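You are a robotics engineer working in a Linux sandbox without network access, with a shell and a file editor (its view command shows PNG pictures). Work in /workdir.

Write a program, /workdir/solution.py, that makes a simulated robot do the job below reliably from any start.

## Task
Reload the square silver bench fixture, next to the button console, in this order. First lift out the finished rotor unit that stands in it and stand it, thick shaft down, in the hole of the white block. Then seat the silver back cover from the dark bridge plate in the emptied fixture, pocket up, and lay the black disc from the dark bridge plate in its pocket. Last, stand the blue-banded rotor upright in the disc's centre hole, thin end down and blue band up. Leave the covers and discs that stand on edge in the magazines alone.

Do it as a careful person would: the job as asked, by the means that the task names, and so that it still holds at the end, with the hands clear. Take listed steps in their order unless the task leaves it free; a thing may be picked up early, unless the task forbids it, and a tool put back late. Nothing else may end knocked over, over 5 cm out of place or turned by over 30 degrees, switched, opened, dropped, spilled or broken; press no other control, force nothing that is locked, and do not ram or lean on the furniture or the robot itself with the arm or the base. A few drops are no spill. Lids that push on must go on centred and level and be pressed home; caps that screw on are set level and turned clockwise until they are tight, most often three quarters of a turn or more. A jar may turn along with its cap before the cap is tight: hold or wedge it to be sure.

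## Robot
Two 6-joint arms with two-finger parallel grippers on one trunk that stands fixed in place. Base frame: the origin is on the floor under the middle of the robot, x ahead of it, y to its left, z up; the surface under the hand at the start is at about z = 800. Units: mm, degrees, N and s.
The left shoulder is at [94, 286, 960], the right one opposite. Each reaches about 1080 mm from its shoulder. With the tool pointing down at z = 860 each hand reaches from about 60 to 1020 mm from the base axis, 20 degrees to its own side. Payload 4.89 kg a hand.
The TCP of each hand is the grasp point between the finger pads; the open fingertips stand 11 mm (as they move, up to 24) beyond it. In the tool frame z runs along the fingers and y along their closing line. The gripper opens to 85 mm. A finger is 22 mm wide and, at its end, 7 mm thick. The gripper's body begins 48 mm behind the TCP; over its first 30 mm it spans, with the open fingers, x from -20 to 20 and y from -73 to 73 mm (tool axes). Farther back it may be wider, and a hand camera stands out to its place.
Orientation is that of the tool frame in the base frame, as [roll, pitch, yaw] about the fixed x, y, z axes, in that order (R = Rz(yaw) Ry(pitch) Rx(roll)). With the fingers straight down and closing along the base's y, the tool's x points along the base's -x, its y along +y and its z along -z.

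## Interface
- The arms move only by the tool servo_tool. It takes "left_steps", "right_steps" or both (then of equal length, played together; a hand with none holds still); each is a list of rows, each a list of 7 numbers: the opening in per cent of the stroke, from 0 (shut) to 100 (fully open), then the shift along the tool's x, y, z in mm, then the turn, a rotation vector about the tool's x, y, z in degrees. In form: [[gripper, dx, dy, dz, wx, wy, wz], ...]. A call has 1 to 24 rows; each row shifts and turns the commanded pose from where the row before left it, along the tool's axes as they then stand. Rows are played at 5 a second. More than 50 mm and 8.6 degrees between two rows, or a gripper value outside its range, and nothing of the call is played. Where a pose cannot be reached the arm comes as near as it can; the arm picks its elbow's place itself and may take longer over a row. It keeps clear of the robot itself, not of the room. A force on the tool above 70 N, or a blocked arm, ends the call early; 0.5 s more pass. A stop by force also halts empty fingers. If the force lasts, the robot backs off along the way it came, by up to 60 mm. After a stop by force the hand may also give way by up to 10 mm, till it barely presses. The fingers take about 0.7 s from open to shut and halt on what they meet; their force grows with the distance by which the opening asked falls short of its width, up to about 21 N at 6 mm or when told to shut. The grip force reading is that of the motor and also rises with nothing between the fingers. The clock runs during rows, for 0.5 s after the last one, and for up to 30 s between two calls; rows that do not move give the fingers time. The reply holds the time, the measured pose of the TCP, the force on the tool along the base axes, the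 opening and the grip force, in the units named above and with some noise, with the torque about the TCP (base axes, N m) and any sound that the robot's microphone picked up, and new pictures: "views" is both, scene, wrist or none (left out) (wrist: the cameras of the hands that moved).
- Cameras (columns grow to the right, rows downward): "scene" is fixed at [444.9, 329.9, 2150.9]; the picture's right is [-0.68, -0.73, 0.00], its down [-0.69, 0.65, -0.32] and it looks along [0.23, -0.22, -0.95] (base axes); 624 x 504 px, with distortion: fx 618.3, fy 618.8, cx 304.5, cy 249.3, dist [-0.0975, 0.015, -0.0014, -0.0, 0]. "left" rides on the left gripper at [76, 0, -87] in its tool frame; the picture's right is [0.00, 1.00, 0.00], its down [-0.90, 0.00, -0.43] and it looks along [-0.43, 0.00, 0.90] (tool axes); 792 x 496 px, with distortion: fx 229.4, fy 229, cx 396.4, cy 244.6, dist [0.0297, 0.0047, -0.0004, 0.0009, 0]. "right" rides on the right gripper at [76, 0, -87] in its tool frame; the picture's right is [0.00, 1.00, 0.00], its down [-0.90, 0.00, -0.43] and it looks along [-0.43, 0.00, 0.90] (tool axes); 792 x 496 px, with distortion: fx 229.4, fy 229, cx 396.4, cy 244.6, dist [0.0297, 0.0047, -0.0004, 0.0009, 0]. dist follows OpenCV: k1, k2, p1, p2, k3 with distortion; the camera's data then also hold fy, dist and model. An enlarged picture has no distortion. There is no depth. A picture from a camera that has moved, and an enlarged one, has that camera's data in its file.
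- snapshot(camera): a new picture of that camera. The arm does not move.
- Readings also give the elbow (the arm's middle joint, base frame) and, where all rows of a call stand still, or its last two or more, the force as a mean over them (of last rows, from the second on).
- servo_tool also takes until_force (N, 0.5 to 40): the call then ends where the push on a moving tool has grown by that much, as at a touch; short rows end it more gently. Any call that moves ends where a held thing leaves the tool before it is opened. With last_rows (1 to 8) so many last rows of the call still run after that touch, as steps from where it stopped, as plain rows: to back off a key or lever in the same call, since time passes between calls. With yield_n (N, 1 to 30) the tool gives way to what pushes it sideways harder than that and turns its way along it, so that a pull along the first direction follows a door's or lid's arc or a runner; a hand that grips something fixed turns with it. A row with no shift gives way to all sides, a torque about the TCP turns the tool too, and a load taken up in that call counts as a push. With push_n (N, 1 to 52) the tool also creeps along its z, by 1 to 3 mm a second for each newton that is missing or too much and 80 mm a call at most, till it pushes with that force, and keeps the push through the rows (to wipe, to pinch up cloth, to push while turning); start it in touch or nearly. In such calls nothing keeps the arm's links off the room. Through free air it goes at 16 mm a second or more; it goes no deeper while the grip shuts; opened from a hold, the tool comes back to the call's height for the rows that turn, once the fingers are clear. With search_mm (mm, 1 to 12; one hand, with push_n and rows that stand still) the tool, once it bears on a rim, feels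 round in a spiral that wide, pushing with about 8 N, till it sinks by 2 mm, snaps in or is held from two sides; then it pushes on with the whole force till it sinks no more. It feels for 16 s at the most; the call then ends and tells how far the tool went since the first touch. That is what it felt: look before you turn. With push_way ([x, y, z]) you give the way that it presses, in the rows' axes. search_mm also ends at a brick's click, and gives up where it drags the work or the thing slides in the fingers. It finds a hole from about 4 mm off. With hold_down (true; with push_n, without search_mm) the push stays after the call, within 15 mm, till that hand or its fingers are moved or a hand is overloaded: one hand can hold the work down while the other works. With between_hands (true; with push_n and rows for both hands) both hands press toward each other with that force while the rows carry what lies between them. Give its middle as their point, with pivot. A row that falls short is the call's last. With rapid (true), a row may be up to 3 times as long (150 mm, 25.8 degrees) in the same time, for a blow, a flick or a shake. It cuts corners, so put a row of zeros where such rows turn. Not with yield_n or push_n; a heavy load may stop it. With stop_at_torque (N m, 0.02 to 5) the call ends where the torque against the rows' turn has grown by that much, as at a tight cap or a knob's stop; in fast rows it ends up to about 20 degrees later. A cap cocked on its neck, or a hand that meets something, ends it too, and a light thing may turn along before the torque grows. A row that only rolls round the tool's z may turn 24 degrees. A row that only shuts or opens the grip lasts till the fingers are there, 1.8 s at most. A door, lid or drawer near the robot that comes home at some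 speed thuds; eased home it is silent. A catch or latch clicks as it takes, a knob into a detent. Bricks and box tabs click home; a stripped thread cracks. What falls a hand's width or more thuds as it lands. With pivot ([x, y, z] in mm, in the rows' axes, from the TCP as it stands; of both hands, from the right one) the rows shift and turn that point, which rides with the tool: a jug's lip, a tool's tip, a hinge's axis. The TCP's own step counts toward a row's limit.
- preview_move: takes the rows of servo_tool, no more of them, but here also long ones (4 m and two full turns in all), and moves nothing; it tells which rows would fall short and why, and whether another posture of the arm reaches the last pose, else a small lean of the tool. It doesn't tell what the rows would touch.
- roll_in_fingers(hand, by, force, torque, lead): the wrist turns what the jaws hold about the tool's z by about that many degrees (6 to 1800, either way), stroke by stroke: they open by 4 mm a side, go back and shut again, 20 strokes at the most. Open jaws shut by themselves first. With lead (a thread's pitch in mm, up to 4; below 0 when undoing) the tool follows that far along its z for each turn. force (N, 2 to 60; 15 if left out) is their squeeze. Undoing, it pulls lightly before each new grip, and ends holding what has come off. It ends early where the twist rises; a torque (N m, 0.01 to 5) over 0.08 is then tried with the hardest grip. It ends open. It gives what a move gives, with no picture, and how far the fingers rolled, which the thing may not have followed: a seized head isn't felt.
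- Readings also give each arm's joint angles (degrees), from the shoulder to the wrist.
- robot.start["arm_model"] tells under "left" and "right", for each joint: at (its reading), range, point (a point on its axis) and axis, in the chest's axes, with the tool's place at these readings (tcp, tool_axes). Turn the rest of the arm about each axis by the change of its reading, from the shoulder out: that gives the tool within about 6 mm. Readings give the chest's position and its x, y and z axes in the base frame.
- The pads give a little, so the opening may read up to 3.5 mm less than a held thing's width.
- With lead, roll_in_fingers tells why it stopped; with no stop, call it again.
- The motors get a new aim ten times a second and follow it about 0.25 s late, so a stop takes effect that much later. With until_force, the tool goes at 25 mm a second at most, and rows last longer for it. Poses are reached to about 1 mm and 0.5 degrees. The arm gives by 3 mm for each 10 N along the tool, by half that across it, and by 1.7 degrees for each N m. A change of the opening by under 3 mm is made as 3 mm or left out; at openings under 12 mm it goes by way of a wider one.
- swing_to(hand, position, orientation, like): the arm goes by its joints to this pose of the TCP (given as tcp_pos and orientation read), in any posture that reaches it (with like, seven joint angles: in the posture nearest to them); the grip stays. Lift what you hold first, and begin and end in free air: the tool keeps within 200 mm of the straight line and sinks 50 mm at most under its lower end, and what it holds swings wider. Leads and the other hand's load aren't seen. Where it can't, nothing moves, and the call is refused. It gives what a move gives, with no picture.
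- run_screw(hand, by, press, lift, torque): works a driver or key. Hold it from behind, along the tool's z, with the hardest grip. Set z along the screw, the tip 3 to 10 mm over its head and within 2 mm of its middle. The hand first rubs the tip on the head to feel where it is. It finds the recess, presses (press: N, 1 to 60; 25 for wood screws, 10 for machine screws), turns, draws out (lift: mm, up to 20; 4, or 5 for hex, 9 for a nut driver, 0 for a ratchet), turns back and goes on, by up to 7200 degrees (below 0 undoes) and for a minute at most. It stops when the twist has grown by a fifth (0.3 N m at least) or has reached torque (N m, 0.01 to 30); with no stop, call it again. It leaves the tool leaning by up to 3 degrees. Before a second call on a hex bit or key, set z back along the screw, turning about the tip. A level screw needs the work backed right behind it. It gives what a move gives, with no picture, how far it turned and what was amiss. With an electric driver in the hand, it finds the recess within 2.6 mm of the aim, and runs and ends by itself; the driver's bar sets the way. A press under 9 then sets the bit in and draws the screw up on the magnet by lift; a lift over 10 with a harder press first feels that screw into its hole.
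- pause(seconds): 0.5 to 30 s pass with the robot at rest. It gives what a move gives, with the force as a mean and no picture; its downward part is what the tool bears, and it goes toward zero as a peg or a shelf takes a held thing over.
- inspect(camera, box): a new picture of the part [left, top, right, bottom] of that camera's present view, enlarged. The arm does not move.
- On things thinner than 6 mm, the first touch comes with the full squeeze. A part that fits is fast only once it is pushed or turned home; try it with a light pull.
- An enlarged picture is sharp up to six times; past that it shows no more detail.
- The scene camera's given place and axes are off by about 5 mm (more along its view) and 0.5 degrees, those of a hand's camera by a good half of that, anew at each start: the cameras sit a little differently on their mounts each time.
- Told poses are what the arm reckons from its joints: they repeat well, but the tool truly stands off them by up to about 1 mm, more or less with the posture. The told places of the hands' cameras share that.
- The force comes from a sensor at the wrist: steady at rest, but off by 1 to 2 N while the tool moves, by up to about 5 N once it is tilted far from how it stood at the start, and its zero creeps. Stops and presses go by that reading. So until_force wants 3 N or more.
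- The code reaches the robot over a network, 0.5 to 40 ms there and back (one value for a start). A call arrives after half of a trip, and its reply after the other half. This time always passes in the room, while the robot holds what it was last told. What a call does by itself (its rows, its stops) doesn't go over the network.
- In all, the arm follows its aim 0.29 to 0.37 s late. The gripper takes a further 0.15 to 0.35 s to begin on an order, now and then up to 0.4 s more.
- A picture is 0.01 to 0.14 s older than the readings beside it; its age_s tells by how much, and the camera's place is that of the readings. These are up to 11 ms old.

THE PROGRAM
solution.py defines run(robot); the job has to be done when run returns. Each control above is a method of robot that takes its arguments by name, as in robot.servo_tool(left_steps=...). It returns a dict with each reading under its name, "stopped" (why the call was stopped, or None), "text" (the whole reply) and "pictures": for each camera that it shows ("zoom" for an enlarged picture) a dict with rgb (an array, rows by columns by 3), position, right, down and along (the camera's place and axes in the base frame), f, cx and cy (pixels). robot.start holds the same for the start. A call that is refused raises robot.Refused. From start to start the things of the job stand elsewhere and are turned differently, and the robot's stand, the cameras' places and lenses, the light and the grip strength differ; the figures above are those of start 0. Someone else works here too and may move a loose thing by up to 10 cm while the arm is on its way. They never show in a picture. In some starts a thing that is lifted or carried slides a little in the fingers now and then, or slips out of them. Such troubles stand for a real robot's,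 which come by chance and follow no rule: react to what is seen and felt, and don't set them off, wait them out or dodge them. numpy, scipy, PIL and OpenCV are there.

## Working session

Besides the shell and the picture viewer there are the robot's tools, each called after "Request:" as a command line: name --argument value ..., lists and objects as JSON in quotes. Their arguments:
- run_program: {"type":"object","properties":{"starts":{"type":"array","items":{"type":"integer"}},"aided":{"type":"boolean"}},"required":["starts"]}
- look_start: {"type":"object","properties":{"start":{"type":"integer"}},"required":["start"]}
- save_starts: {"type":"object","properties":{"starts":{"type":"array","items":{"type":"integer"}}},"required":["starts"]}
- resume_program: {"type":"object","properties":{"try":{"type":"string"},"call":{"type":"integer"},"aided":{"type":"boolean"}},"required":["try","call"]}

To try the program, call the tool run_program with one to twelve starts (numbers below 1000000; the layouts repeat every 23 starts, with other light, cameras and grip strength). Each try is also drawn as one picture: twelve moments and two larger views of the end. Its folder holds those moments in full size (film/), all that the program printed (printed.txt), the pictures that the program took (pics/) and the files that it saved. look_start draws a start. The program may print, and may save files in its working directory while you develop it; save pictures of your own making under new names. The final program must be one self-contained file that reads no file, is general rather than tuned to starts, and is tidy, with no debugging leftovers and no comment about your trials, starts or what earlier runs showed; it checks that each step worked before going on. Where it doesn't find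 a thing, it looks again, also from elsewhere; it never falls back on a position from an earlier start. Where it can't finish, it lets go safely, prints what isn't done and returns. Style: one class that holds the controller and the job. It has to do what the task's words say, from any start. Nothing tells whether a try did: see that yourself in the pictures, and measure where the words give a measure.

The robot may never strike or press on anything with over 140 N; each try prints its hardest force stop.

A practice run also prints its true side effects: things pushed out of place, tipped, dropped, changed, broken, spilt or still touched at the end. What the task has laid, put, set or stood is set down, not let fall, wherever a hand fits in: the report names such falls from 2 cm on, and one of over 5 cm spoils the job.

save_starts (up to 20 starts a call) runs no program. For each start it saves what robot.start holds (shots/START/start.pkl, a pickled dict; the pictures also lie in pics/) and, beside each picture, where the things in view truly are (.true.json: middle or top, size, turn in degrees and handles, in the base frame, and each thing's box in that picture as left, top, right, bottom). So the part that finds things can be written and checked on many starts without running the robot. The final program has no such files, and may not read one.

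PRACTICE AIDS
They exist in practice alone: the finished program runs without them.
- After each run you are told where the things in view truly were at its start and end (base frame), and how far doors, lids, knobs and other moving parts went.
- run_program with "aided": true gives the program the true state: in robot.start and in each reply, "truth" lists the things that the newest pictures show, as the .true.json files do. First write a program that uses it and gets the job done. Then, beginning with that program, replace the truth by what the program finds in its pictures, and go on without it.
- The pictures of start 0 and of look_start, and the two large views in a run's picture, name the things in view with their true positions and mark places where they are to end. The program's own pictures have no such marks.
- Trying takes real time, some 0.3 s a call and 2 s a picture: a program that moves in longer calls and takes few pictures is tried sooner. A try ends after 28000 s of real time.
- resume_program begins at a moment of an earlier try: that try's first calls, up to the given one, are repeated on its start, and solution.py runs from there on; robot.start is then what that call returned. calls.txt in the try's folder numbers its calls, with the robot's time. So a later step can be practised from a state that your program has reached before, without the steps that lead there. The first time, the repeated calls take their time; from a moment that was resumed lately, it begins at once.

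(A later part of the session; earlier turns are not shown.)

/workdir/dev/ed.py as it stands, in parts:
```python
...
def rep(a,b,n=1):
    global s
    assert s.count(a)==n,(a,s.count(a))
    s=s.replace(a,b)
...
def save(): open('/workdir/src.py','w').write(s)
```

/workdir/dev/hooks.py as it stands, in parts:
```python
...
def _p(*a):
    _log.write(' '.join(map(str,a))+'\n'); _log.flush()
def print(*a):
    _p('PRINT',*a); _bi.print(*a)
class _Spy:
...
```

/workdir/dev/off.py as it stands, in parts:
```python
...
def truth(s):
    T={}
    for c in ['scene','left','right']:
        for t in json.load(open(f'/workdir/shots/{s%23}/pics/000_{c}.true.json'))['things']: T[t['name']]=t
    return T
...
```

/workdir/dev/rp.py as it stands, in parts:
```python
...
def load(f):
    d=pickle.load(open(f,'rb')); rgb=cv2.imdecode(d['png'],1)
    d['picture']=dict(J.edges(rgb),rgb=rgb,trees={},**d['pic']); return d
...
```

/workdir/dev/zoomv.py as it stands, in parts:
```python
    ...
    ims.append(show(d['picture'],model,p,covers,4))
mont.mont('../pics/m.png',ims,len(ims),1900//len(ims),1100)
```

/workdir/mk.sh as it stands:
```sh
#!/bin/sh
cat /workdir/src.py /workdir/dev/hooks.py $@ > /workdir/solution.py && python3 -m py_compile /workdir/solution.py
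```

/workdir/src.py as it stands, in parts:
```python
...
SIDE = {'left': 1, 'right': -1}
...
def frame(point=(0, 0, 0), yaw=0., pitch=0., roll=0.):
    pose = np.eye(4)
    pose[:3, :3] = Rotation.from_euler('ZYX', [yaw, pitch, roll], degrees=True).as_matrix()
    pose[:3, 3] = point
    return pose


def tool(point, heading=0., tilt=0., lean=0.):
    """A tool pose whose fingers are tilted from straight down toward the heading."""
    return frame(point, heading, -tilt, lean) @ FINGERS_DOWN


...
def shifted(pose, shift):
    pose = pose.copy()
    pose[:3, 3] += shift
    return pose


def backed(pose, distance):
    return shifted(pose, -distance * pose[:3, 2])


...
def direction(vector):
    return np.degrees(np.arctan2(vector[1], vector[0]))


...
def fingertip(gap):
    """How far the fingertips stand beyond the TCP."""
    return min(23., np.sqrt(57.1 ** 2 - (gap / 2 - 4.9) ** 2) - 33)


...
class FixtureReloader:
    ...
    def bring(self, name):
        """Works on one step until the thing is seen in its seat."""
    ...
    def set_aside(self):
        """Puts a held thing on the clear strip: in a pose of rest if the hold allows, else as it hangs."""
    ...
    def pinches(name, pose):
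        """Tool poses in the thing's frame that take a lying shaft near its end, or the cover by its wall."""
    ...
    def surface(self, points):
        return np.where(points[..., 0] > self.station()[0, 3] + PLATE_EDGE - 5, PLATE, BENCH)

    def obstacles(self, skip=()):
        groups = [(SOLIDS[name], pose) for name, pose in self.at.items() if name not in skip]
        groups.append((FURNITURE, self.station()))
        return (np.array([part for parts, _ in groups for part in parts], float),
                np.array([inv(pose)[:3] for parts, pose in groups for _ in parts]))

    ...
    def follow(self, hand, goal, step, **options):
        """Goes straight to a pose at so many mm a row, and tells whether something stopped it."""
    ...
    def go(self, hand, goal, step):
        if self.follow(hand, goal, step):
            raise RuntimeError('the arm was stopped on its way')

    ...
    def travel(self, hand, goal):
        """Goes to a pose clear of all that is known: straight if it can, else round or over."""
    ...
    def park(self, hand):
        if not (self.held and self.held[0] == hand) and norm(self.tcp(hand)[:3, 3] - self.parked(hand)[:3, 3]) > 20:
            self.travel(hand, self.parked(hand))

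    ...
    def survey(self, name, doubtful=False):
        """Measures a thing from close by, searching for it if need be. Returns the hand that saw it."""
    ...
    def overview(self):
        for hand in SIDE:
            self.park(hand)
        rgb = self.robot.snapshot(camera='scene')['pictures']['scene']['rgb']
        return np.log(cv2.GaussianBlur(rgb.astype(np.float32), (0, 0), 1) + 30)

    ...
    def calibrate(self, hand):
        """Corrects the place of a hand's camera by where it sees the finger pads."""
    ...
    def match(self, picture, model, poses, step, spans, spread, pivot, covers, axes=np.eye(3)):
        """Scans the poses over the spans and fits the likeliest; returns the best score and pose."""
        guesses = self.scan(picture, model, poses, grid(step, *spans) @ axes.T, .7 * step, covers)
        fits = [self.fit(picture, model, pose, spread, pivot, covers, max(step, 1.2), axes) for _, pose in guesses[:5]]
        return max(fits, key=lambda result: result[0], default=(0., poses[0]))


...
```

```bash
cd /workdir && cat > dev/drift.py <<'E'
import pickle,glob,re,sys,numpy as np
for d in sorted(g for a in sys.argv[1:] for g in glob.glob('runs/%s*'%a)):
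    try: L=open(d+'/log.txt').read().split('\n')
    except: continue
    if not any('slipped' in l for l in L): continue
    print('==',d); name=None; seq=[]
    def flush():
        global seq
        if seq:
            out=[]; 
            for s in seq:
                if not out or out[-1][1:]!=s[1:]: out.append(s)
            print('  ',name,' '.join('t%d(%d,%d,%d|%s)'%(t,*c,tl) for t,c,tl in out[:7]), '... until t%d'%seq[-1][0])
        seq=[]
    for l in L:
        m=re.match(r'PRINT (\w+): it slipped',l)
        if m: flush(); name=m[1]; continue
        m=re.match(r'\s+\[(\d+)\] t(\d+) (\S+)',l)
        if m and name:
            if 'held' in m[3]: flush(); name=None; continue
            t=pickle.load(open(d+'/m%03d.pkl'%int(m[1]),'rb'))['truth'].get({'unit':'pressed rotor unit','rotor':'blue banded rotor','cover':'back cover','disc':'inertia disc'}[name])
            if t: seq.append((int(m[2]),t['centre'],t.get('tilt')))
    flush()
E
python3 dev/drift.py 009 012 021 027 028 029 032 2>&1 | cut -c1-220
```

```text
== runs/012_start0
   rotor t547(682,303,820|90) ... until t578
== runs/012_start1
   unit t97(707,29,827|77) ... until t138
   unit t308(762,-73,831|74) ... until t345
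== runs/021_start24
   unit t159(698,63,879|168) t848(700,39,879|168) ... until t913
== runs/021_start26
   unit t85(704,158,879|168) ... until t558
== runs/021_start29
   disc t219(993,203,810|0) ... until t249
   disc t273(953,186,810|0) ... until t302
== runs/027_start32
   cover t147(800,68,812|0) ... until t164
   cover t190(771,70,812|0) ... until t217
   rotor t415(782,42,820|90) ... until t442
== runs/027_start34
   cover t154(867,96,818|0) ... until t173
   cover t198(816,115,816|4) ... until t217
   rotor t389(745,226,820|90) ... until t412
== runs/028_start36
   cover t148(653,39,812|0) t177(701,-24,812|0) ... until t206
   rotor t340(784,73,824|84) ... until t365
== runs/028_start38
   unit t85(673,102,843|86) ... until t133
   unit t277(707,86,827|77) ... until t329
== runs/028_start39
   disc t197(802,47,810|0) ... until t214
   disc t240(762,58,804|0) ... until t255
   disc t277(762,58,804|0) ... until t294
   disc t322(714,72,804|0) ... until t338
== runs/028_start41
   cover t156(729,169,812|0) ... until t183
   disc t250(858,296,810|0) ... until t267
   disc t290(779,257,808|7) ... until t306
   rotor t387(838,249,826|90) ... until t412
   rotor t475(705,304,820|90) ... until t499
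== runs/028_start45
   cover t160(1040,386,818|0) ... until t181
   cover t208(906,267,818|0) t229(912,178,818|0) ... until t258
   rotor t372(763,331,820|90) ... until t396
== runs/029_start38
   unit t145(793,-62,831|74) ... until t201
   unit t307(720,85,827|77) ... until t358
   cover t524(866,260,818|0) ... until t544
   cover t569(786,230,817|6) ... until t589
== runs/029_start47
   unit t88(773,-19,831|74) ... until t142
   unit t173(773,-24,831|74) ... until t229
   unit t321(815,-186,833|77) ... until t372
   unit t465(889,-269,837|74) ... until t528
   disc t784(992,247,810|0) ... until t802
   disc t828(776,145,808|7) ... until t852
   rotor t924(719,221,820|90) ... until t949
== runs/029_start50
   cover t157(1027,253,818|0) ... until t181
== runs/032_start53
   unit t80(526,151,838|88) ... until t131
   unit t167(632,235,828|77) t167(648,244,827|77) t167(666,260,828|77) t167(677,276,828|77) t167(504,320,828|77) t167(552,240,828|77) t167(599,228,827|77) ... until t728
== runs/032_start57
   rotor t244(699,542,820|90) ... until t349
```

```bash
cd /workdir && cat dev/exp5.py; cat dev/ed.py; ls runs/032_start53/pics | sed -n 30,60p | tr '\n' ' '
```

```text
class Exp(Dev):
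    def get_ready(s):
        s.at['fixture']=frame((550,125,800)); s.at['block']=frame((889,-185,806),-36); s.at['unit']=frame((889,-185,812))
        s.at['cover']=frame((550,125,820)); s.at['disc']=frame((550,125,833))
        for h in SIDE: s.park(h); s.calibrate(h)
        s.at['rotor']=frame((950,-108,896),0,90)@frame((0,0,-80))
        s.mount['scene']=shifted(s.mount['scene'],(-6,1,10))
        rgb=cv2.imread('/workdir/runs/011_start0/pics/000_scene.png')[...,::-1]
        s.backdrop=np.log(cv2.GaussianBlur(rgb.astype(np.float32),(0,0),1)+30)
        s.survey('block'); s.survey('rotor',True); s.bring('rotor'); raise LookupError('end of test')
def run(robot):
    try: Exp(_Spy(robot)).run()
    except Exception:
        _p(_tb.format_exc()); raise
s=open('/workdir/src.py').read()
def rep(a,b,n=1):
    global s
    assert s.count(a)==n,(a,s.count(a))
    s=s.replace(a,b)
def sub(start,end,new):
    global s
    assert s.count(start)==1,start
    a=s.index(start); b=s.index(end,a); s=s[:a]+new+s[b:]
def save(): open('/workdir/src.py','w').write(s)
032_zoom.png 033_zoom.json 033_zoom.png 034_zoom.json 034_zoom.png 035_zoom.json 035_zoom.png 036_zoom.json 036_zoom.png 038_zoom.json 038_zoom.png 039_zoom.json 039_zoom.png 040_scene.json 040_scene.png 044_zoom.json 044_zoom.png 053_zoom.json 053_zoom.png 059_zoom.json 059_zoom.png 068_zoom.json 068_zoom.png 080_zoom.json 080_zoom.png 081_zoom.json 081_zoom.png 082_zoom.json 082_zoom.png 083_zoom.json 083_zoom.png 
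```

```bash
cd /workdir/dev && python3 - <<'E'
import ed
ed.rep("""                    self.set_aside()
                    self.review(name)
""","""                    self.set_aside()
                    self.halt(name)
                    self.review(name)
""")
ed.rep('''    def review(self, name):
''','''    def halt(self, name):
        """Lets a dropped thing come to rest, and stands the shut fingers in its way if it keeps rolling round."""
        for attempt in range(12):
            before = self.overview()
            self.reading = self.robot.pause(seconds=1)
            poses = [tool([*spot[:2], self.surface(spot) + 4 + fingertip(0)], heading)
                     for spot, _ in self.changes(before) for heading in range(0, 360, 30)]
            if not poses:
                return
            options = self.easiest(poses, 130, self.obstacles([name]), 0)
            if options and attempt % 3 == 2:
                hand, pose = options[0]
                self.opening[hand] = 0
                self.travel(hand, backed(pose, 130))
                self.follow(hand, pose, 5, until_force=8)
                self.reading = self.robot.pause(seconds=30)
                self.go(hand, backed(pose, 130), 5)

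    def review(self, name):
''')
ed.rep("""        poses = [tool(over, direction(disc[:, 2]) + turn) for turn in (-90, 90)]
        options = [(self.strain(hand, [pose], obstacles, 85), hand, pose) for hand in SIDE for pose in poses]
        _, hand, pose = min(options, key=lambda option: 1e3 if option[0] is None else option[0])
""","""        options = self.easiest([tool(over, direction(disc[:, 2]) + turn) for turn in (-90, 90)], 55, obstacles, 85)
        if not options:
            raise RuntimeError('no hand can get at it')
        hand, pose = options[0]
""")
ed.rep("""        takings = [(self.strain(hand, [pose @ grip, backed(pose @ grip, 55)], everything, 32), hand, pose @ grip)
                   for grip in self.pinches(name, pose) for hand in SIDE]
        takings = sorted((taking for taking in takings if taking[0] is not None), key=lambda taking: taking[0])
        shifts.sort(key=lambda option: option[0])
        for (_, shift), (_, hand, start) in itertools.product(shifts, takings[:30]):
""","""        takings = self.easiest([pose @ grip for grip in self.pinches(name, pose)], 55, everything, 32)
        shifts.sort(key=lambda option: option[0])
        for (_, shift), (hand, start) in itertools.product(shifts, takings[:30]):
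""")
ed.rep('''    def strain(self, hand, way, obstacles, gap, floor=True):
''','''    def easiest(self, poses, standoff, obstacles, gap):
        """Pairs each hand with those tool poses that it can go into from so far back; the easiest come first."""
        options = [(self.strain(hand, [pose, backed(pose, standoff)], obstacles, gap), hand, pose)
                   for pose in poses for hand in SIDE]
        options = sorted((option for option in options if option[0] is not None), key=lambda option: option[0])
        return [option[1:] for option in options]

    def strain(self, hand, way, obstacles, gap, floor=True):
''')
ed.rep("*self.changes()]","*self.changes(self.backdrop)]")
ed.rep('''    def changes(self):
        """Yields the middle and half sizes of each area that no longer looks as it did before the work began."""''','''    def changes(self, before):
        """Yields the middle and half sizes of each area that no longer looks as it did in an earlier overview."""''')
ed.rep("abs(self.overview() - self.backdrop)","abs(self.overview() - before)")
ed.save()
E
cd /workdir && ls runs/032_start53/pics/*scene.png; grep -n snapshot runs/032_start53/calls.txt | head -3
cat > dev/exp7.py <<'E'

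class Exp(Dev):
    def changes(s,before):
        c=list(super().changes(before)); _p('  changes',[(a[:2].round(),b.round()) for a,b in c],s.robot.truth.get('pressed rotor unit',{}).get('centre')); return iter(c)
    def get_ready(s):
        s.at['fixture']=frame((549.8,76,800.3),0); s.at['block']=frame((962,-270.5,806),60)
        s.at['unit']=frame((576,294,875),30,19.5)
        s.at['cover']=frame((1035.9,181,802.8),3); s.at['disc']=frame((925,223,802.5))
        s.at['rotor']=frame((950,-122,823),0,90)@frame((0,0,-80))
        for h in SIDE: s.park(h); s.calibrate(h)
        s.mount['scene']=shifted(s.mount['scene'],(14,4,1))
        rgb=cv2.imread(BACK)[...,::-1]
        s.backdrop=np.log(cv2.GaussianBlur(rgb.astype(np.float32),(0,0),1)+30)
        s.halt('unit'); s.review('unit'); s.survey('unit',True); s.bring('unit'); raise LookupError('end of test')
def run(robot):
    try: Exp(_Spy(robot)).run()
    except Exception:
        _p(_tb.format_exc()); raise
E
awk 'length>120' src.py
```

```text
runs/032_start53/pics/000_scene.png
runs/032_start53/pics/040_scene.png
runs/032_start53/pics/084_scene.png
runs/032_start53/pics/143_scene.png
35:35 35.5 s snapshot
72:72 81.9 s snapshot
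121:121 168.7 s snapshot
```

```bash
cd /workdir && ls runs/032_start53/pics | head -12 | tr '\n' ' '; ls runs/032_start53/film; sed -i "s#cv2.imread(BACK)#cv2.imread('/workdir/runs/032_start53/pics/000_scene.png')#" dev/exp7.py && ./mk.sh dev/exp7.py
```

```text
000_left.json 000_left.png 000_right.json 000_right.png 000_scene.json 000_scene.png 006_zoom.json 006_zoom.png 013_zoom.json 013_zoom.png 014_zoom.json 014_zoom.png 00_0s.png
01_24s.png
02_62s.png
03_82s.png
04_130s.png
05_166s.png
06_236s.png
07_298s.png
08_429s.png
09_544s.png
10_726s.png
11_768s.png
```

Request:
resume_program --try "032_start53" --call 116 --aided true

```text
start 53: the program ran to its end; ended at 682 s after 289 calls; force stops 0; side effects: none; picture: runs/033_start53/film.png
truly, at the start (base frame, mm): pressed rotor unit middle [550.0, 75.0, 884.0], turned -90.0 degrees; unit stand well top [962.0, -270.0, 812.0], turned 60.0 degrees; back cover middle [1033.0, 180.0, 818.0], turned 3.0 degrees; bench fixture nest top [550.0, 75.0, 820.0], turned -90.0 degrees; inertia disc middle [923.0, 222.0, 810.0], turned -147.0 degrees; back cover pocket top [1033.0, 180.0, 819.0], turned -9.0 degrees; blue banded rotor middle [950.0, -120.0, 826.0], turned -90.0 degrees; inertia disc bore top [923.0, 222.0, 791.0], turned -159.0 degrees; back cover of the pressed unit middle [550.0, 75.0, 947.0], turned to 0.0 degrees (shut 0.0, open 360.0); counter reset button middle [522.0, -200.0, 839.0], slid to -0.0 (shut 0.0, open 4.0); press power switch middle [526.0, -250.0, 844.0], turned to 90.0 degrees (shut 0.0, open 90.0); press button middle [522.0, -150.0, 839.0], slid to -0.0 (shut 0.0, open 4.0); red emergency stop middle [565.0, -305.0, 858.0], slid to 0.0 (shut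 0.0, open 8.0); back button middle [522.0, -100.0, 839.0], slid to -0.0 (shut 0.0, open 4.0); index button middle [522.0, -50.0, 839.0], slid to -0.0 (shut 0.0, open 4.0); green rack middle [545.0, -490.0, 811.0], turned -90.0 degrees
truly, at the end (base frame, mm): pressed rotor unit middle [963.0, -270.0, 892.0], turned -117.0 degrees; unit stand well top [962.0, -270.0, 812.0], turned 60.0 degrees; back cover middle [1033.0, 180.0, 818.0], turned 3.0 degrees; bench fixture nest top [550.0, 75.0, 820.0], turned -90.0 degrees; inertia disc middle [923.0, 222.0, 810.0], turned -147.0 degrees; back cover pocket top [1033.0, 180.0, 819.0], turned -9.0 degrees; blue banded rotor middle [950.0, -120.0, 826.0], turned -90.0 degrees; inertia disc bore top [923.0, 222.0, 791.0], turned -159.0 degrees; green rack middle [545.0, -490.0, 811.0], turned -90.0 degrees; red emergency stop middle [565.0, -305.0, 858.0], slid to 0.0 (shut 0.0, open 8.0); press power switch middle [526.0, -250.0, 844.0], turned to 90.0 degrees (shut 0.0, open 90.0); counter reset button middle [522.0, -200.0, 839.0], slid to -0.0 (shut 0.0, open 4.0); red reject tray middle [560.0, -710.0, 815.0], turned -90.0 degrees; press button middle [522.0, -150.0, 839.0], slid to -0.0 (shut 0.0, open 4.0); grey rag middle [340.0, -761.0, 801.0], its own corners [[238.0, -686.0, 801.0], [239.0, -690.0, 803.0], [440.0, -690.0, 802.0], [439.0, -689.0, 801.0]], 52% lying open
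truly, parts that move: back cover of the pressed unit turns from 0 (shut) to 360 (open) degrees: 0 at the start, -0.1 to 1791.5 on the way, 1791.5 at the end; counter reset button slides from 0 (shut) to 4 (open) mm: -0 at the start, -0 to -0 on the way, -0 at the end; press power switch turns from 0 (shut) to 90 (open) degrees: 90 at the start, 90 to 90 on the way, 90 at the end; press button slides from 0 (shut) to 4 (open) mm: -0 at the start, -0 to -0 on the way, -0 at the end; red emergency stop slides from 0 (shut) to 8 (open) mm: 0 at the start, 0 to 0 on the way, 0 at the end; back button slides from 0 (shut) to 4 (open) mm: -0 at the start, -0 to -0 on the way, -0 at the end; index button slides from 0 (shut) to 4 (open) mm: -0 at the start, -0 to -0 on the way, -0 at the end
unit: it slipped out of the fingers; trying again
unit: it slipped out of the fingers; trying again
Not done (end of test): unit into block, cover into fixture, disc into cover, rotor into disc
```

```bash
cd /workdir && grep -v "search\|s:wide \(block\|rotor\|cover\|disc\)" runs/033_start53/log.txt | cut -c1-170 | head -90
```

```text
  [001] t170  pads 0.89 at [ 434.6  469.1 1087.7]  (0.2s)
  [002] t172  pads 0.87 at [ 429.9 -471.5 1091.8]  (0.2s)
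  changes [(array([561., 400.]), array([116.,  91.]))] [533.0, 388.0, 828.0]
  changes [(array([509., 371.]), array([103., 109.]))] [504.0, 314.0, 828.0]
  changes [(array([513., 264.]), array([107., 113.]))] [544.0, 244.0, 828.0]
  stop t187 touch [514.7, 264.9, 833.1] [2.1, -0.9, 1.6] 0.0
  changes [] [504.0, 297.0, 827.0]
  changes [(array([ 411., -384.]), array([ 76., 115.])), (array([522.,  57.]), array([66., 64.])), (array([474., 359.]), array([139., 132.]))] [504.0, 297.0, 827.0]
  [007] t231 s:wide unit 0.56 at [580.  316.5 816.9] err [0.1 3.3 9.3] tilt 75.9/77 (0.7s)
  [008] t264 l:wide unit 0.54 at [579.8 313.5 809.3] err [-0.5  0.3  0.2] tilt 77.1/77 (1.4s)
  [009] t274 r:wide block 0.90 at [ 962.3 -270.7  805.9] err [ 0.3 -0.7 -0.1] tilt 0.1/None (0.4s)
  [010] t283 l:wide unit 0.56 at [580.2 313.9 809.8] err [-0.1  0.5  0.4] tilt 77.3/77 (1.3s)
MOVE unit t283
PICK unit right [12.2 -2.7  0. ] grip at [-4.4  0.  99.8]
  [011] t299 r:exact unit 0.65 at [581.  312.9 809.1] err [ 0.7 -0.4 -0.3] tilt 77.3/77 (0.5s)
  [012] t309 r:held unit 0.62 at [580.6 313.4 809.6] err [ 0.4 -0.2  0.4] tilt 77.2/77 (0.5s)
  [013] t309 r:held unit 0.62 at [580.5 313.5 809.7] err [ 0.3 -0.2  0.4] tilt 77.2/77 (2.7s)
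  [014] t320 r:held unit 0.24 at [709.5  17.1 869.9] err [ 1.5 -3.5  4.9] tilt 0.4/3 (0.5s)
  [015] t320 r:held unit 0.61 at [710.9  15.1 865.8] err [ 0.1 -0.9  0.6] tilt 3.5/3 (3.6s)
     slid [-3.8  0.   3.9] 3.5 deg
  stop t331 touch [713.8, 10.1, 903.6] [-4.4, -1.2, -9.7] 39.0
RELEASE unit off seat [-252.6  287.4  -11.7] slant 0.3 tool [-61.6 -83.5  -1.4] F [-4.4, -1.2, -9.7]
  [016] t349 r:wide block 0.91 at [ 962.3 -270.9  806.1] err [ 0.3 -0.9  0.1] tilt 0.1/None (0.4s)
  [017] t358 l:wide unit 0.52 at [709.2  17.2 800.4] err [-0.9  0.1  0.4] tilt 1.0/0 (0.8s)
MOVE unit t358
PICK unit right [122.3  64.9   0.1] grip at [-4.1 -0.3 84.9]
  [018] t369 r:exact unit 0.49 at [709.1  17.2 799.6] err [ 0.1 -0.6 -0.4] tilt 0.1/0 (0.7s)
  [019] t380 r:held spindle 0.41 at [709.6  16.8 799.7] err [ 0.9 -0.7 -0.3] tilt 0.4/0 (0.2s)
  [020] t380 r:held spindle 0.44 at [710.   16.8 799.7] err [ 1.1 -1.3 -0.3] tilt 0.1/0 (0.5s)
RELEASE unit off seat [-185.8  211.7   35.4] slant 0.3 tool [101.   65.2   0.9] F [-3.7, 0.3, 0.5]
PRINT unit: it slipped out of the fingers; trying again
  changes [] [733.0, -14.0, 827.0]
  changes [(array([ 411., -384.]), array([ 76., 115.])), (array([522.,  58.]), array([66., 64.])), (array([719.,  -4.]), array([69., 97.])), (array([474., 369.]), array([
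  [025] t398 s:wide unit 0.58 at [764.4 -83.3 819.1] err [0.5 2.4 9.6] tilt 77.4/77 (1.0s)
  [026] t438 r:wide unit 0.50 at [766.  -84.5 807.6] err [ 1.   0.2 -0.2] tilt 76.2/77 (1.6s)
  [027] t446 r:wide block 0.89 at [ 962.2 -270.9  806.2] err [ 0.2 -0.9  0.2] tilt 0.1/None (0.4s)
MOVE unit t446
PICK unit left [-65.7  -3.8   0. ] grip at [-4.4  0.  99.8]
  [028] t462 l:exact unit 0.58 at [764.4 -84.8 807.8] err [ 0.3  0.4 -0. ] tilt 76.2/77 (0.6s)
  [029] t472 l:held unit 0.62 at [764.7 -85.1 807.6] err [ 0.3 -0.  -0.2] tilt 76.1/77 (0.5s)
  [030] t472 l:held unit 0.62 at [764.7 -85.1 807.4] err [ 0.3 -0.1 -0.3] tilt 76.0/77 (3.4s)
RELEASE unit off seat [-320.1  498.6   67.9] slant 26.8 tool [ 25.5 -53.4  -0.1] F [2.2, 2.4, 2.6]
PRINT unit: it slipped out of the fingers; trying again
  changes [] [770.0, 102.0, 827.0]
  changes [(array([ 411., -384.]), array([ 76., 115.])), (array([522.,  57.]), array([66., 64.])), (array([762., 103.]), array([61., 94.])), (array([474., 369.]), array([
  [035] t500 s:wide unit 0.50 at [776.7 182.3 819.1] err [0.  2.6 9.9] tilt 77.2/77 (0.8s)
  [036] t500 s:wide unit 0.45 at [774.3 182.5 818.6] err [-1.8  2.9  9.8] tilt 76.9/77 (0.7s)
  [037] t500 s:wide unit 0.23 at [773.4  94.8 961.3] err [ -6.2 -19.4  55.9] tilt 168.8/77 (0.8s)
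  [038] t500 s:wide unit 0.11 at [773.9 179.7 923.1] err [-2.4 10.7 52.8] tilt 122.7/77 (0.8s)
  [039] t500 s:wide unit 0.12 at [528.5 120.3 858.2] err [-229.9  -58.9   48.8] tilt 77.3/77 (0.9s)
  [040] t542 l:wide unit 0.52 at [777.6 179.5 807.3] err [ 0.2  0.1 -0.8] tilt 76.3/77 (1.4s)
  [041] t553 r:wide block 0.91 at [ 962.3 -270.8  806. ] err [ 0.2 -0.8  0. ] tilt 0.1/None (0.4s)
MOVE unit t553
PICK unit right [84.6 -3.7  0. ] grip at [-4.4 -0.  99.8]
  [042] t564 r:exact unit 0.56 at [776.8 179.4 807.9] err [ 0.1 -0.1 -0.2] tilt 76.3/77 (0.5s)
  [043] t573 r:held unit 0.60 at [776.4 179.3 807.6] err [-0.  -1.1 -0.3] tilt 76.2/77 (0.5s)
  [044] t573 r:held unit 0.60 at [776.4 179.3 807.5] err [-0.  -1.1 -0.3] tilt 76.1/77 (3.1s)
  [045] t594 r:held unit 0.45 at [709.8  15.9 870. ] err [ 0.7 -0.4 -0. ] tilt 0.5/2 (0.6s)
  [046] t594 r:held unit 0.66 at [710.9  14.4 870. ] err [ 0.5 -0.4 -0.1] tilt 1.9/2 (3.8s)
     slid [-0.7  0.   0.3] 2.0 deg
  stop t606 touch [713.5, 11.7, 900.6] [-3.1, -0.9, -9.4] 39.0
RELEASE unit off seat [-251.1  287.   -11.8] slant 0.3 tool [-58.8 -81.7   1. ] F [-3.1, -0.9, -9.4]
  [047] t620 r:wide block 0.90 at [ 962.2 -270.5  806.2] err [ 0.2 -0.5  0.2] tilt 0.2/None (0.4s)
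  [048] t623 r:wide unit 0.50 at [711.5  17.3 799.8] err [ 0.3 -0.3 -0.2] tilt 0.4/0 (0.7s)
MOVE unit t623
PICK unit right [117.5  65.   -0.1] grip at [-4.1  0.1 84.9]
  [049] t630 r:exact unit 0.51 at [710.8  16.7 799.7] err [-0.2 -0.5 -0.3] tilt 0.1/0 (0.6s)
  [050] t639 r:held spindle 0.39 at [710.8  16.2 799.6] err [ 0.7 -1.  -0.4] tilt 0.1/0 (0.2s)
  [051] t639 r:held spindle 0.38 at [710.9  15.9 799.6] err [ 0.9 -1.3 -0.4] tilt 0.1/0 (0.4s)
  [052] t648 r:held spindle 0.36 at [ 963.1 -271.   909. ] err [-0.3 -1.1 -1. ] tilt 0.3/0 (0.2s)
  [053] t648 r:held spindle 0.35 at [ 963.4 -270.8  909. ] err [-1.  -1.8 -1.1] tilt 1.2/0 (0.4s)
  [054] t648 r:wide block 0.88 at [ 962.8 -270.6  805.4] err [ 0.8 -0.6 -0.6] tilt 0.2/None (0.4s)
  [055] t654 r:held spindle 0.37 at [ 962.9 -270.1  880.8] err [ 0.1 -1.3 -0.2] tilt 0.6/0 (0.2s)
  [056] t654 r:held spindle 0.38 at [ 963.4 -269.7  880.8] err [-0.1 -1.5 -0.2] tilt 1.2/0 (0.4s)
  [057] t654 r:exact block 0.85 at [ 962.4 -270.4  805.8] err [ 0.4 -0.4 -0.2] tilt 0.2/None (0.2s)
  stop t664 touch [959.8, -273.4, 896.9] [-1.0, -1.5, -6.1] 39.7
  [058] t664 r:held spindle 0.23 at [ 962.7 -270.7  811.5] err [-0.7 -1.  -0.5] tilt 0.4/0 (0.2s)
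  [059] t664 r:held spindle 0.30 at [ 957.9 -275.4  809.8] err [-2.8 -3.  -2.3] tilt 2.3/0 (0.4s)
     slid [ 3.   0.1 -2. ] 2.7 deg
RELEASE unit off seat [-4.5 -5.  -2. ] slant 2.3 tool [45.4 65.1 -0.2] F [-1.0, -1.5, -6.1]
  seated? unit True [ 0.4 -0.2 -0.4] 0.0
  [060] t674 r:wide unit 0.47 at [ 966.4 -270.   811. ] err [ 3.  -0.1 -1. ] tilt 0.3/0 (0.6s)
  [061] t674 r:wide unit 0.37 at [ 961.1 -265.7  808. ] err [ 8.2  2.7 -4.7] tilt 7.4/0 (1.2s)
  [062] t674 r:wide block 0.88 at [ 963.2 -270.4  806. ] err [ 1.1 -0.4 -0. ] tilt 0.3/None (0.4s)
  [063] t674 r:wide rotor 0.50 at [ 870.  -120.3  825.4] err [ 0.  -0.3 -0.2] tilt 89.7/90 (0.5s)
  [064] t674 r:wide block 0.88 at [ 963.1 -270.3  806. ] err [ 1.1 -0.3  0. ] tilt 0.3/None (0.4s)
  seated? unit True [ 2.9  0.3 -1.2] 0.0
PRINT Not done (end of test): unit into block, cover into fixture, disc into cover, rotor into disc
```

View /workdir/runs/033_start53/film.png

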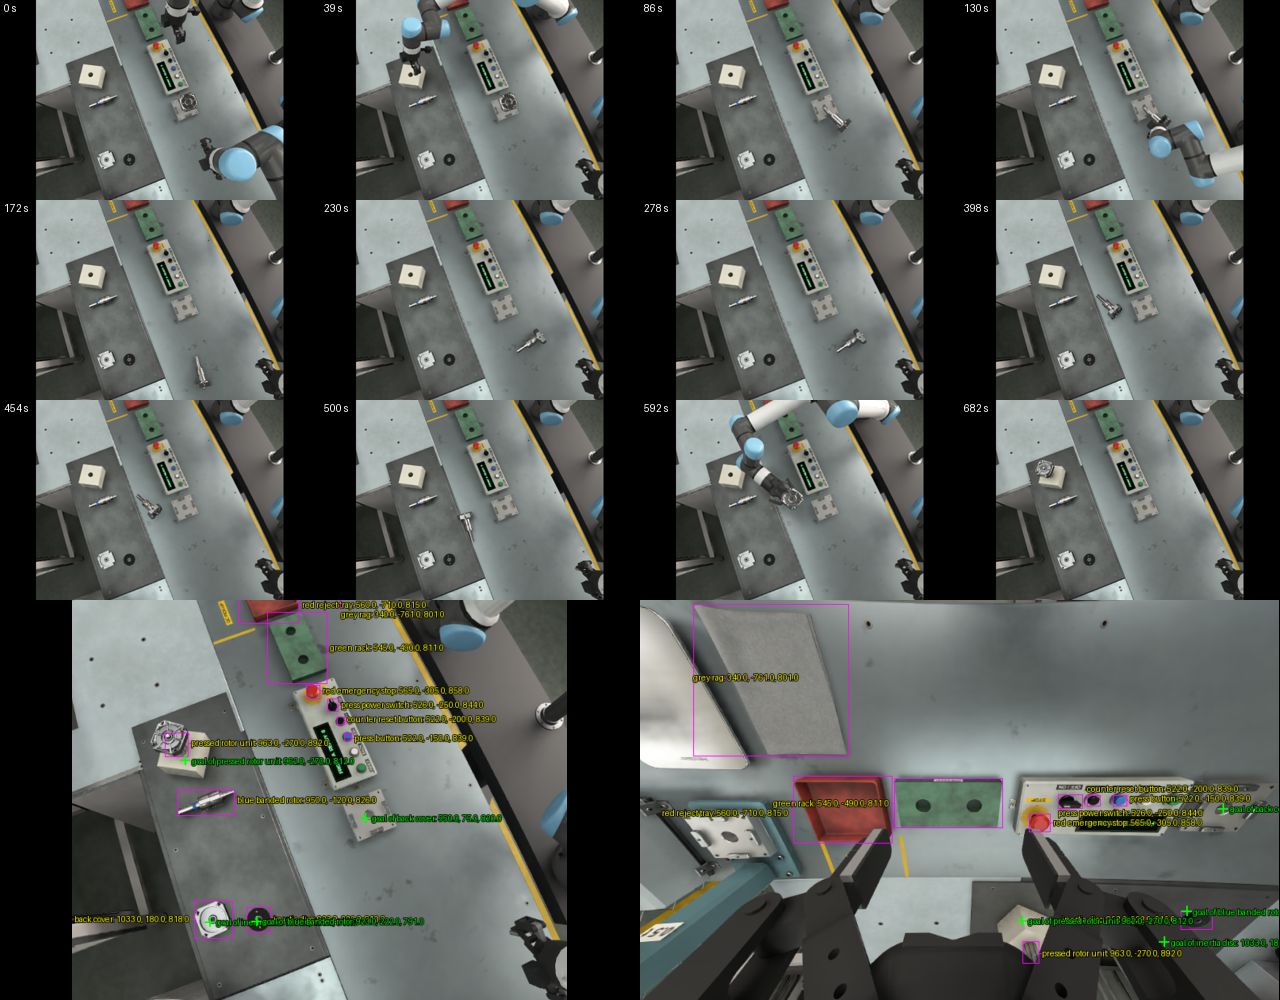

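```bash
cd /workdir && awk '/PICK rotor/{f=1} f' runs/032_start57/log.txt | cut -c1-150 | head -48; python3 dev/sm.py 032_start54 032_start55 032_start56 032_start58 | cut -c1-130 | grep -v "PICK\|RELEASE"
```

```text
PICK rotor right [-0.2 29.   0. ] grip at [-3.9 -0.1 75.8]
  [056] t217 r:exact rotor 0.66 at [918.7 -69.7 826.3] err [-1.3 -0.4  0.2] tilt 90.1/90 (0.2s)
  [057] t226 r:held rotor 0.72 at [918.5 -69.6 826.3] err [-1.5  0.2  0.2] tilt 90.1/90 (0.2s)
  [058] t226 r:held rotor 0.72 at [918.4 -69.6 826.3] err [-1.6  0.2  0.2] tilt 90.1/90 (0.9s)
RELEASE rotor off seat [156.   36.5  61.5] slant 89.7 tool [33.2 29.4 -0.5] F [0.2, 0.8, 0.0]
PRINT rotor: it slipped out of the fingers; trying again
  [059] t244 s:wide block 0.71 at [1047.9 -218.4  806.1] err [-0.2  2.6  0.1] tilt 0.4/None (0.3s)
  seated? cover True [-0.1  0.1 -0.1] 0.2
  seated? disc True [0.7 0.6 0. ] 0.0
  search scene rotor [822.8 205.2] [40 40] ['0.26 [823. 189.]'] 0.9s
  search scene rotor [1070.3 -259.5] [77. 82.] ['0.35 [1122. -268.]'] 1.4s
  search scene rotor [995.3 -60.6] [96. 43.] ['0.13 [1027.  -93.]'] 1.1s
  search scene rotor [971.6  84.2] [63. 62.] ['0.10 [912.  28.]'] 1.1s
  search scene rotor [593.1 117.9] [65. 64.] ['0.35 [610. 142.]'] 1.2s
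  search scene rotor [873.5 239.2] [45. 44.] ['0.22 [829. 207.]'] 1.0s
  [060] t244 s:wide rotor 0.13 at [1136.3 -317.5  819.6] err [ 429.4 -785.4   28.6] tilt 68.8/90 (0.4s)
  [061] t244 s:wide rotor 0.11 at [603.  183.4 829.8] err [ -64.7 -431.9   15.7] tilt 85.8/90 (0.4s)
  [062] t244 s:wide rotor 0.12 at [609.3 185.3 832.4] err [-104.5 -435.3   11.2] tilt 90.9/90 (0.4s)
  [063] t244 s:wide rotor 0.15 at [572.  189.2 831.3] err [-113.4 -431.6   12.6] tilt 89.1/90 (0.4s)
  [064] t244 s:wide rotor 0.16 at [568.8 151.1 830.2] err [ -72.5 -405.    63.8] tilt 47.9/90 (0.4s)
  search scene rotor [ 589.9 -194.8] [190. 240.] ['0.33 [614.   2.]'] 1.5s
  search scene rotor [589.7 285.2] [190. 240.] ['0.31 [599. 142.]'] 1.4s
  search scene rotor [ 969.9 -194.7] [190. 240.] ['0.34 [1059. -223.]'] 1.5s
  search scene rotor [969.7 285.3] [190. 240.] ['0.24 [850. 457.]'] 2.0s
  [065] t244 s:wide rotor 0.11 at [ 990.  -243.   891.1] err [ 370.4 -775.2   69.4] tilt 91.2/90 (0.4s)
  [066] t244 s:wide rotor 0.28 at [692.   12.2 865.4] err [ -87.  -529.4   47.8] tilt 88.3/90 (0.4s)
  [067] t244 s:wide rotor 0.10 at [ 515.9 -103.7  872.6] err [-103.5 -644.9   45. ] tilt 95.4/90 (0.4s)
  [068] t244 s:wide rotor 0.12 at [615.1  79.1 866.6] err [ -71.7 -542.    47.9] tilt 89.1/90 (0.4s)
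  [069] t244 s:wide rotor 0.14 at [ 633.4 -140.4  871.7] err [ -65.1 -602.5   47.4] tilt 93.1/90 (0.5s)
  [070] t266 l:wide rotor 0.17 at [544.    3.  826.9] err [ -75.  -539.3    6. ] tilt 90.6/90 (0.7s)
  [071] t266 l:wide rotor 0.19 at [659.7  -0.1 818.4] err [-109.1 -528.3   35. ] tilt 62.8/90 (1.0s)
  search scene rotor [ 526.6 -274.9] [127. 160.] ['0.33 [ 565. -132.]'] 1.0s
  search scene rotor [526.5  45.1] [127. 160.] ['0.38 [634.  -6.]'] 0.9s
  search scene rotor [526.3 365.1] [127. 160.] ['0.15 [603. 205.]'] 0.8s
  search scene rotor [ 779.9 -274.8] [127. 160.] ['0.29 [ 680. -219.]'] 0.9s
  search scene rotor [779.8  45.2] [127. 160.] ['0.27 [684.  15.]'] 0.9s
  search scene rotor [779.7 365.2] [127. 160.] ['0.26 [860. 397.]'] 0.7s
  search scene rotor [1033.3 -274.7] [127. 160.] ['0.32 [1067. -270.]'] 0.9s
  search scene rotor [1033.1   45.3] [127. 160.] ['0.16 [1157.   89.]'] 0.8s
  search scene rotor [1033.   365.3] [127. 160.] ['0.23 [1149.  445.]'] 0.9s
  [072] t273 s:wide rotor 0.19 at [631.2  77.3 864.7] err [ -71.  -544.6   47.1] tilt 88.2/90 (0.4s)
  [073] t273 s:wide rotor 0.23 at [691.2  11.8 863. ] err [ -87.6 -529.4   47.4] tilt 86.9/90 (0.4s)
  [074] t273 s:wide rotor 0.19 at [630.9  75.6 872.5] err [ -65.4 -546.2   48.3] tilt 93.1/90 (0.5s)
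  [075] t273 s:wide rotor 0.21 at [628.3  45.3 873.3] err [ -70.5 -576.6   48.8] tilt 93.2/90 (0.4s)
  [076] t273 s:wide rotor 0.15 at [ 630.2 -174.9  871.9] err [ -70.8 -637.1   47.2] tilt 93.4/90 (0.4s)
  [077] t288 l:wide rotor 0.20 at [678.7   7.7 827.3] err [ -98.6 -536.6   23.6] tilt 78.2/90 (0.7s)
  [078] t288 l:wide rotor 0.19 at [532.4   6.2 889.8] err [ -91.6 -536.1   41.8] tilt 110.4/90 (1.0s)
  [079] t294 l:wide rotor 0.17 at [ 631.1 -119.6  854.4] err [ -79.9 -582.6   37.5] tilt 87.8/90 (2.1s)
== 032_start54
  [011] t52 r:wide unit 0.33 at [551.8 126.2 813.5] err [-9.3 -9.2 8.1] tilt 11.0/0
  [013] t70 r:held spindle 0.36 at [550. 124.8 803.9] err [0.1 -0.2 -0.1] tilt 0.1/0
  [014] t70 r:held spindle 0.37 at [548.8 124. 803.8] err [-0.2 -0.4 -0.2] tilt 0.9/0
  [021] t101 r:held spindle 0.32 at [1035.7 -216.5 811.8] err [-0.6 0.3 -0.2] tilt 0.3/0
  [022] t101 r:held spindle 0.36 at [1056.3 -206.6 820.6] err [13.4 7. 8.2] tilt 5.5/0
  slid [-14.2 0. 10.7] 5.2 deg
  PRINT Done: the unit stands in the block; cover, disc and rotor are in the fixture.
  REAL 746 s
== 032_start55
  [020] t96 r:held spindle 0.35 at [927.7 -294.9 811.2] err [-0.4 -0.9 -0.8] tilt 0.1/0
  [021] t96 r:held spindle 0.38 at [923.7 -300. 809.6] err [-2.2 -3.2 -2.5] tilt 2.5/0
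  PRINT Done: the unit stands in the block; cover, disc and rotor are in the fixture.
  REAL 767 s
== 032_start56
  [021] t93 r:held spindle 0.30 at [954.8 -241. 811.8] err [-0.6 -0.1 -0.2] tilt 0.3/0
  [022] t93 r:held spindle 0.31 at [982.3 -229.7 822.3] err [15.4 6.5 9.3] tilt 9.2/0
  PRINT Done: the unit stands in the block; cover, disc and rotor are in the fixture.
  REAL 743 s
== 032_start58
  [005] t20 s:wide block 0.51 at [1036.3 -196.4 804. ]
  [006] t20 s:wide block 0.52 at [1036.4 -196.4 804. ]
  [007] t20 s:wide block 0.45 at [596.2 126. 802.3]
  [008] t20 s:wide block 0.19 at [598.1 124.3 802.3]
  [009] t20 s:wide block 0.39 at [592.6 -21.9 803.2]
  [018] t77 r:held spindle 0.37 at [1037.6 -202.8 909.4] err [-0.1 0.1 -0.6] tilt 0.2/0
  [024] t93 r:held spindle 0.20 at [1036.7 -203.7 811.9] err [-0.2 0.3 -0.1] tilt 0.1/0
  [025] t93 r:held spindle 0.25 at [1032.5 -206.8 813.8] err [-0.6 0. 1.7] tilt 3.4/0
  [026] t103 r:wide unit 0.52 at [1036.6 -205.4 810. ] err [2.8 -0.8 -2.1] tilt 2.4/0
  [079] t322 r:wide unit 0.53 at [1038.4 -204.6 810.4] err [2.8 0.3 -1.6] tilt 1.2/0
  PRINT Done: the unit stands in the block; cover, disc and rotor are in the fixture.
  REAL 779 s
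```

View /workdir/runs/032_start57/film.png

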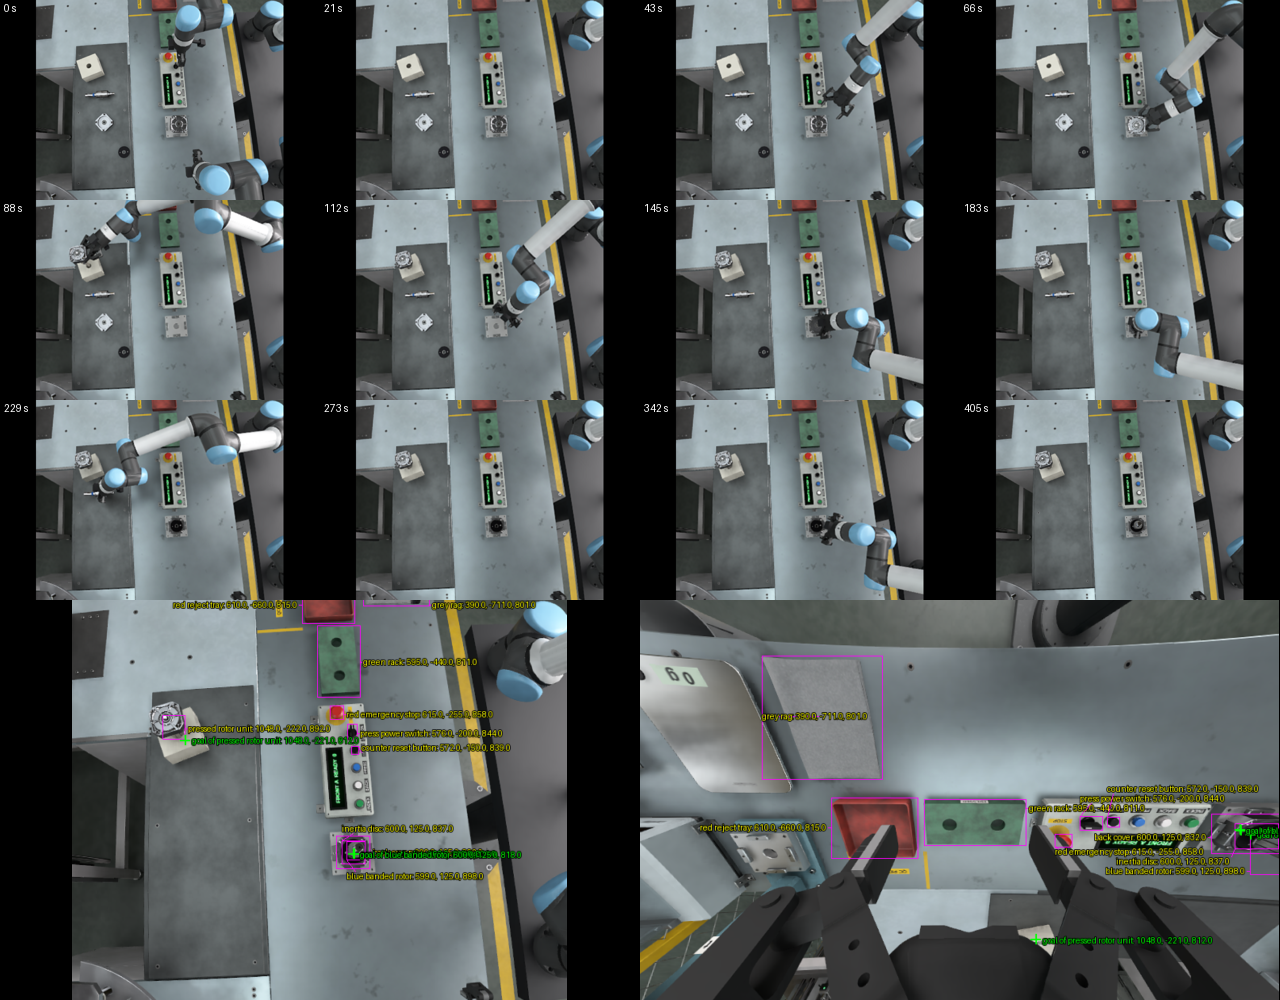

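View /workdir/runs/032_start57/pics/000_left.png

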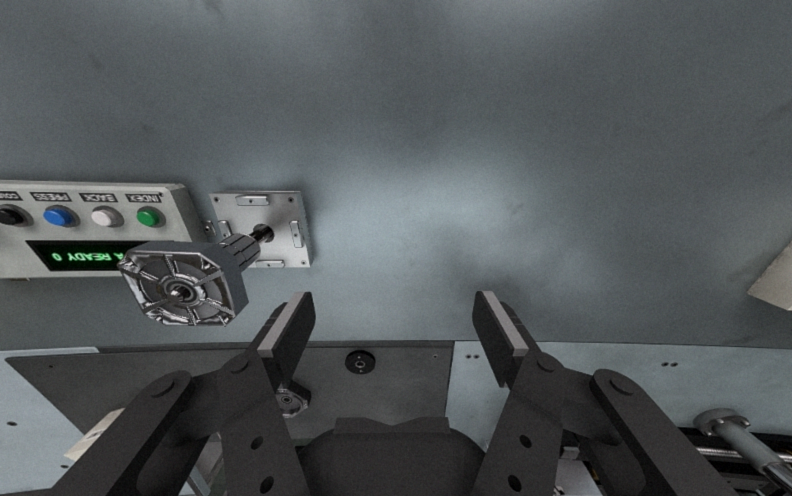

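```bash
cd /workdir && awk '/\[079\]/{f=1} f' runs/032_start57/log.txt | cut -c1-150 | head -24; python3 - <<'E'
import json,numpy as np,cv2,glob
d=json.load(open('runs/032_start57/pics/000_left.json')); print({k:d[k] for k in ('position',)})
R=np.c_[d['right'],d['down'],d['along']]; K=np.array([[d['f'] if 'f' in d else d['fx'],0,d['cx']],[0,d.get('fy'),d['cy']],[0,0,1]])
im=cv2.imread('runs/032_start57/pics/000_left.png')
xs=np.arange(200,1200,1.5); ys=np.arange(1400,-100,-1.5)
X,Y=np.meshgrid(xs,ys,indexing='ij')
P=np.stack([X,Y,np.full_like(X,800)],-1)[::-1]
L=(P-d['position'])@R
uv=cv2.projectPoints(L.reshape(-1,3),np.zeros(3),np.zeros(3),K,np.array(d['dist'],float))[0].reshape(*X.shape,2).astype(np.float32)
out=cv2.remap(im,uv[...,0],uv[...,1],cv2.INTER_LINEAR)
for y in range(0,1400,100): cv2.putText(out,str(y),(int((1400-y)/1.5),15),0,.4,(0,255,255))
for x in range(200,1200,100): cv2.putText(out,str(x),(0,int((1200-x)/1.5)),0,.4,(0,255,255))
cv2.imwrite('pics/m.png',out)
E
```

```text
  [079] t294 l:wide rotor 0.17 at [ 631.1 -119.6  854.4] err [ -79.9 -582.6   37.5] tilt 87.8/90 (2.1s)
  [080] t294 l:wide rotor 0.17 at [624.5   6.4 857.1] err [ -65.2 -606.6    1.5] tilt 116.4/90 (9.1s)
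  search left rotor [822.8 205.2] [110 110] ['0.16 [815. 209.]'] 1.5s
  [081] t309 l:wide rotor 0.04 at [858.6 285.5 839.8] err [ 139.8 -334.    20.3] tilt 89.6/90 (0.6s)
  [082] t309 l:wide rotor 0.03 at [837.4 144.5 835.7] err [ 138.3 -317.5   17. ] tilt 89.0/90 (0.8s)
  [083] t309 l:wide rotor 0.04 at [840.9  18.3 828.1] err [ 141.2 -443.7    6.6] tilt 91.1/90 (0.6s)
  [084] t309 l:wide rotor 0.04 at [837.4  -3.5 832.4] err [ 130.2 -466.6   22.3] tilt 82.9/90 (0.9s)
  [085] t309 l:wide rotor 0.04 at [827.8 161.8 842. ] err [ 130.5 -460.1   23.6] tilt 88.8/90 (0.5s)
  [086] t309 l:wide rotor 0.03 at [828.9 164.7 840.3] err [ 129.9 -457.2   24.5] tilt 87.0/90 (0.8s)
  [087] t309 l:wide rotor 0.02 at [824.  127.8 849.9] err [ 126.9 -334.2   30.8] tilt 89.4/90 (0.5s)
  [088] t309 l:wide rotor 0.04 at [819.3  98.4 811.3] err [ 110.  -365.2    3.3] tilt 81.4/90 (0.8s)
  [089] t309 l:wide rotor 0.02 at [802.  156.9 839.4] err [  95.8 -305.7   25.2] tilt 85.8/90 (0.5s)
  [090] t309 l:wide rotor 0.02 at [861.2 135.2 789.3] err [ 145.3 -335.1    0.4] tilt 67.1/90 (0.9s)
  search left rotor [779.7 165.2] [127. 120.] ['0.18 [664.  69.]'] 1.4s
  [091] t319 l:wide rotor 0.23 at [636.7  30.5 833. ] err [ -66.5 -431.6   12.5] tilt 90.3/90 (0.5s)
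  [092] t319 l:wide rotor 0.16 at [643.4   4.5 826.3] err [ -60.2 -462.7   34.3] tilt 69.5/90 (0.7s)
  [093] t319 l:wide rotor 0.12 at [658.9  31.9 832.3] err [ -83.8 -443.2    9.1] tilt 92.3/90 (0.5s)
  [094] t319 l:wide rotor 0.15 at [660.1 -10.2 832.1] err [ -69.7 -479.4   -0.5] tilt 99.0/90 (0.8s)
  [095] t319 l:wide rotor 0.12 at [658.9  -9.8 832.7] err [ -69.4 -477.4   16.3] tilt 87.5/90 (0.5s)
  [096] t319 l:wide rotor 0.23 at [641.6  27.1 810.3] err [ -63.7 -435.6   -1.3] tilt 84.0/90 (0.7s)
  [097] t319 l:wide rotor 0.18 at [631.8 118.5 874.9] err [ -75.  -503.1   53.8] tilt 90.8/90 (0.6s)
  [098] t319 l:wide rotor 0.22 at [630.1 101.6 832.3] err [ -69.9 -514.2   43. ] tilt 67.4/90 (0.9s)
  [099] t319 l:wide rotor 0.04 at [826.7 164.3 838.3] err [ 129.9 -457.7   19.2] tilt 89.4/90 (0.5s)
  [100] t319 l:wide rotor 0.07 at [880.8   9.5 793.2] err [ 156.8 -460.    -4.1] tilt 73.5/90 (0.8s)
{'position': [480.2, 312.2, 1125.2]}
```

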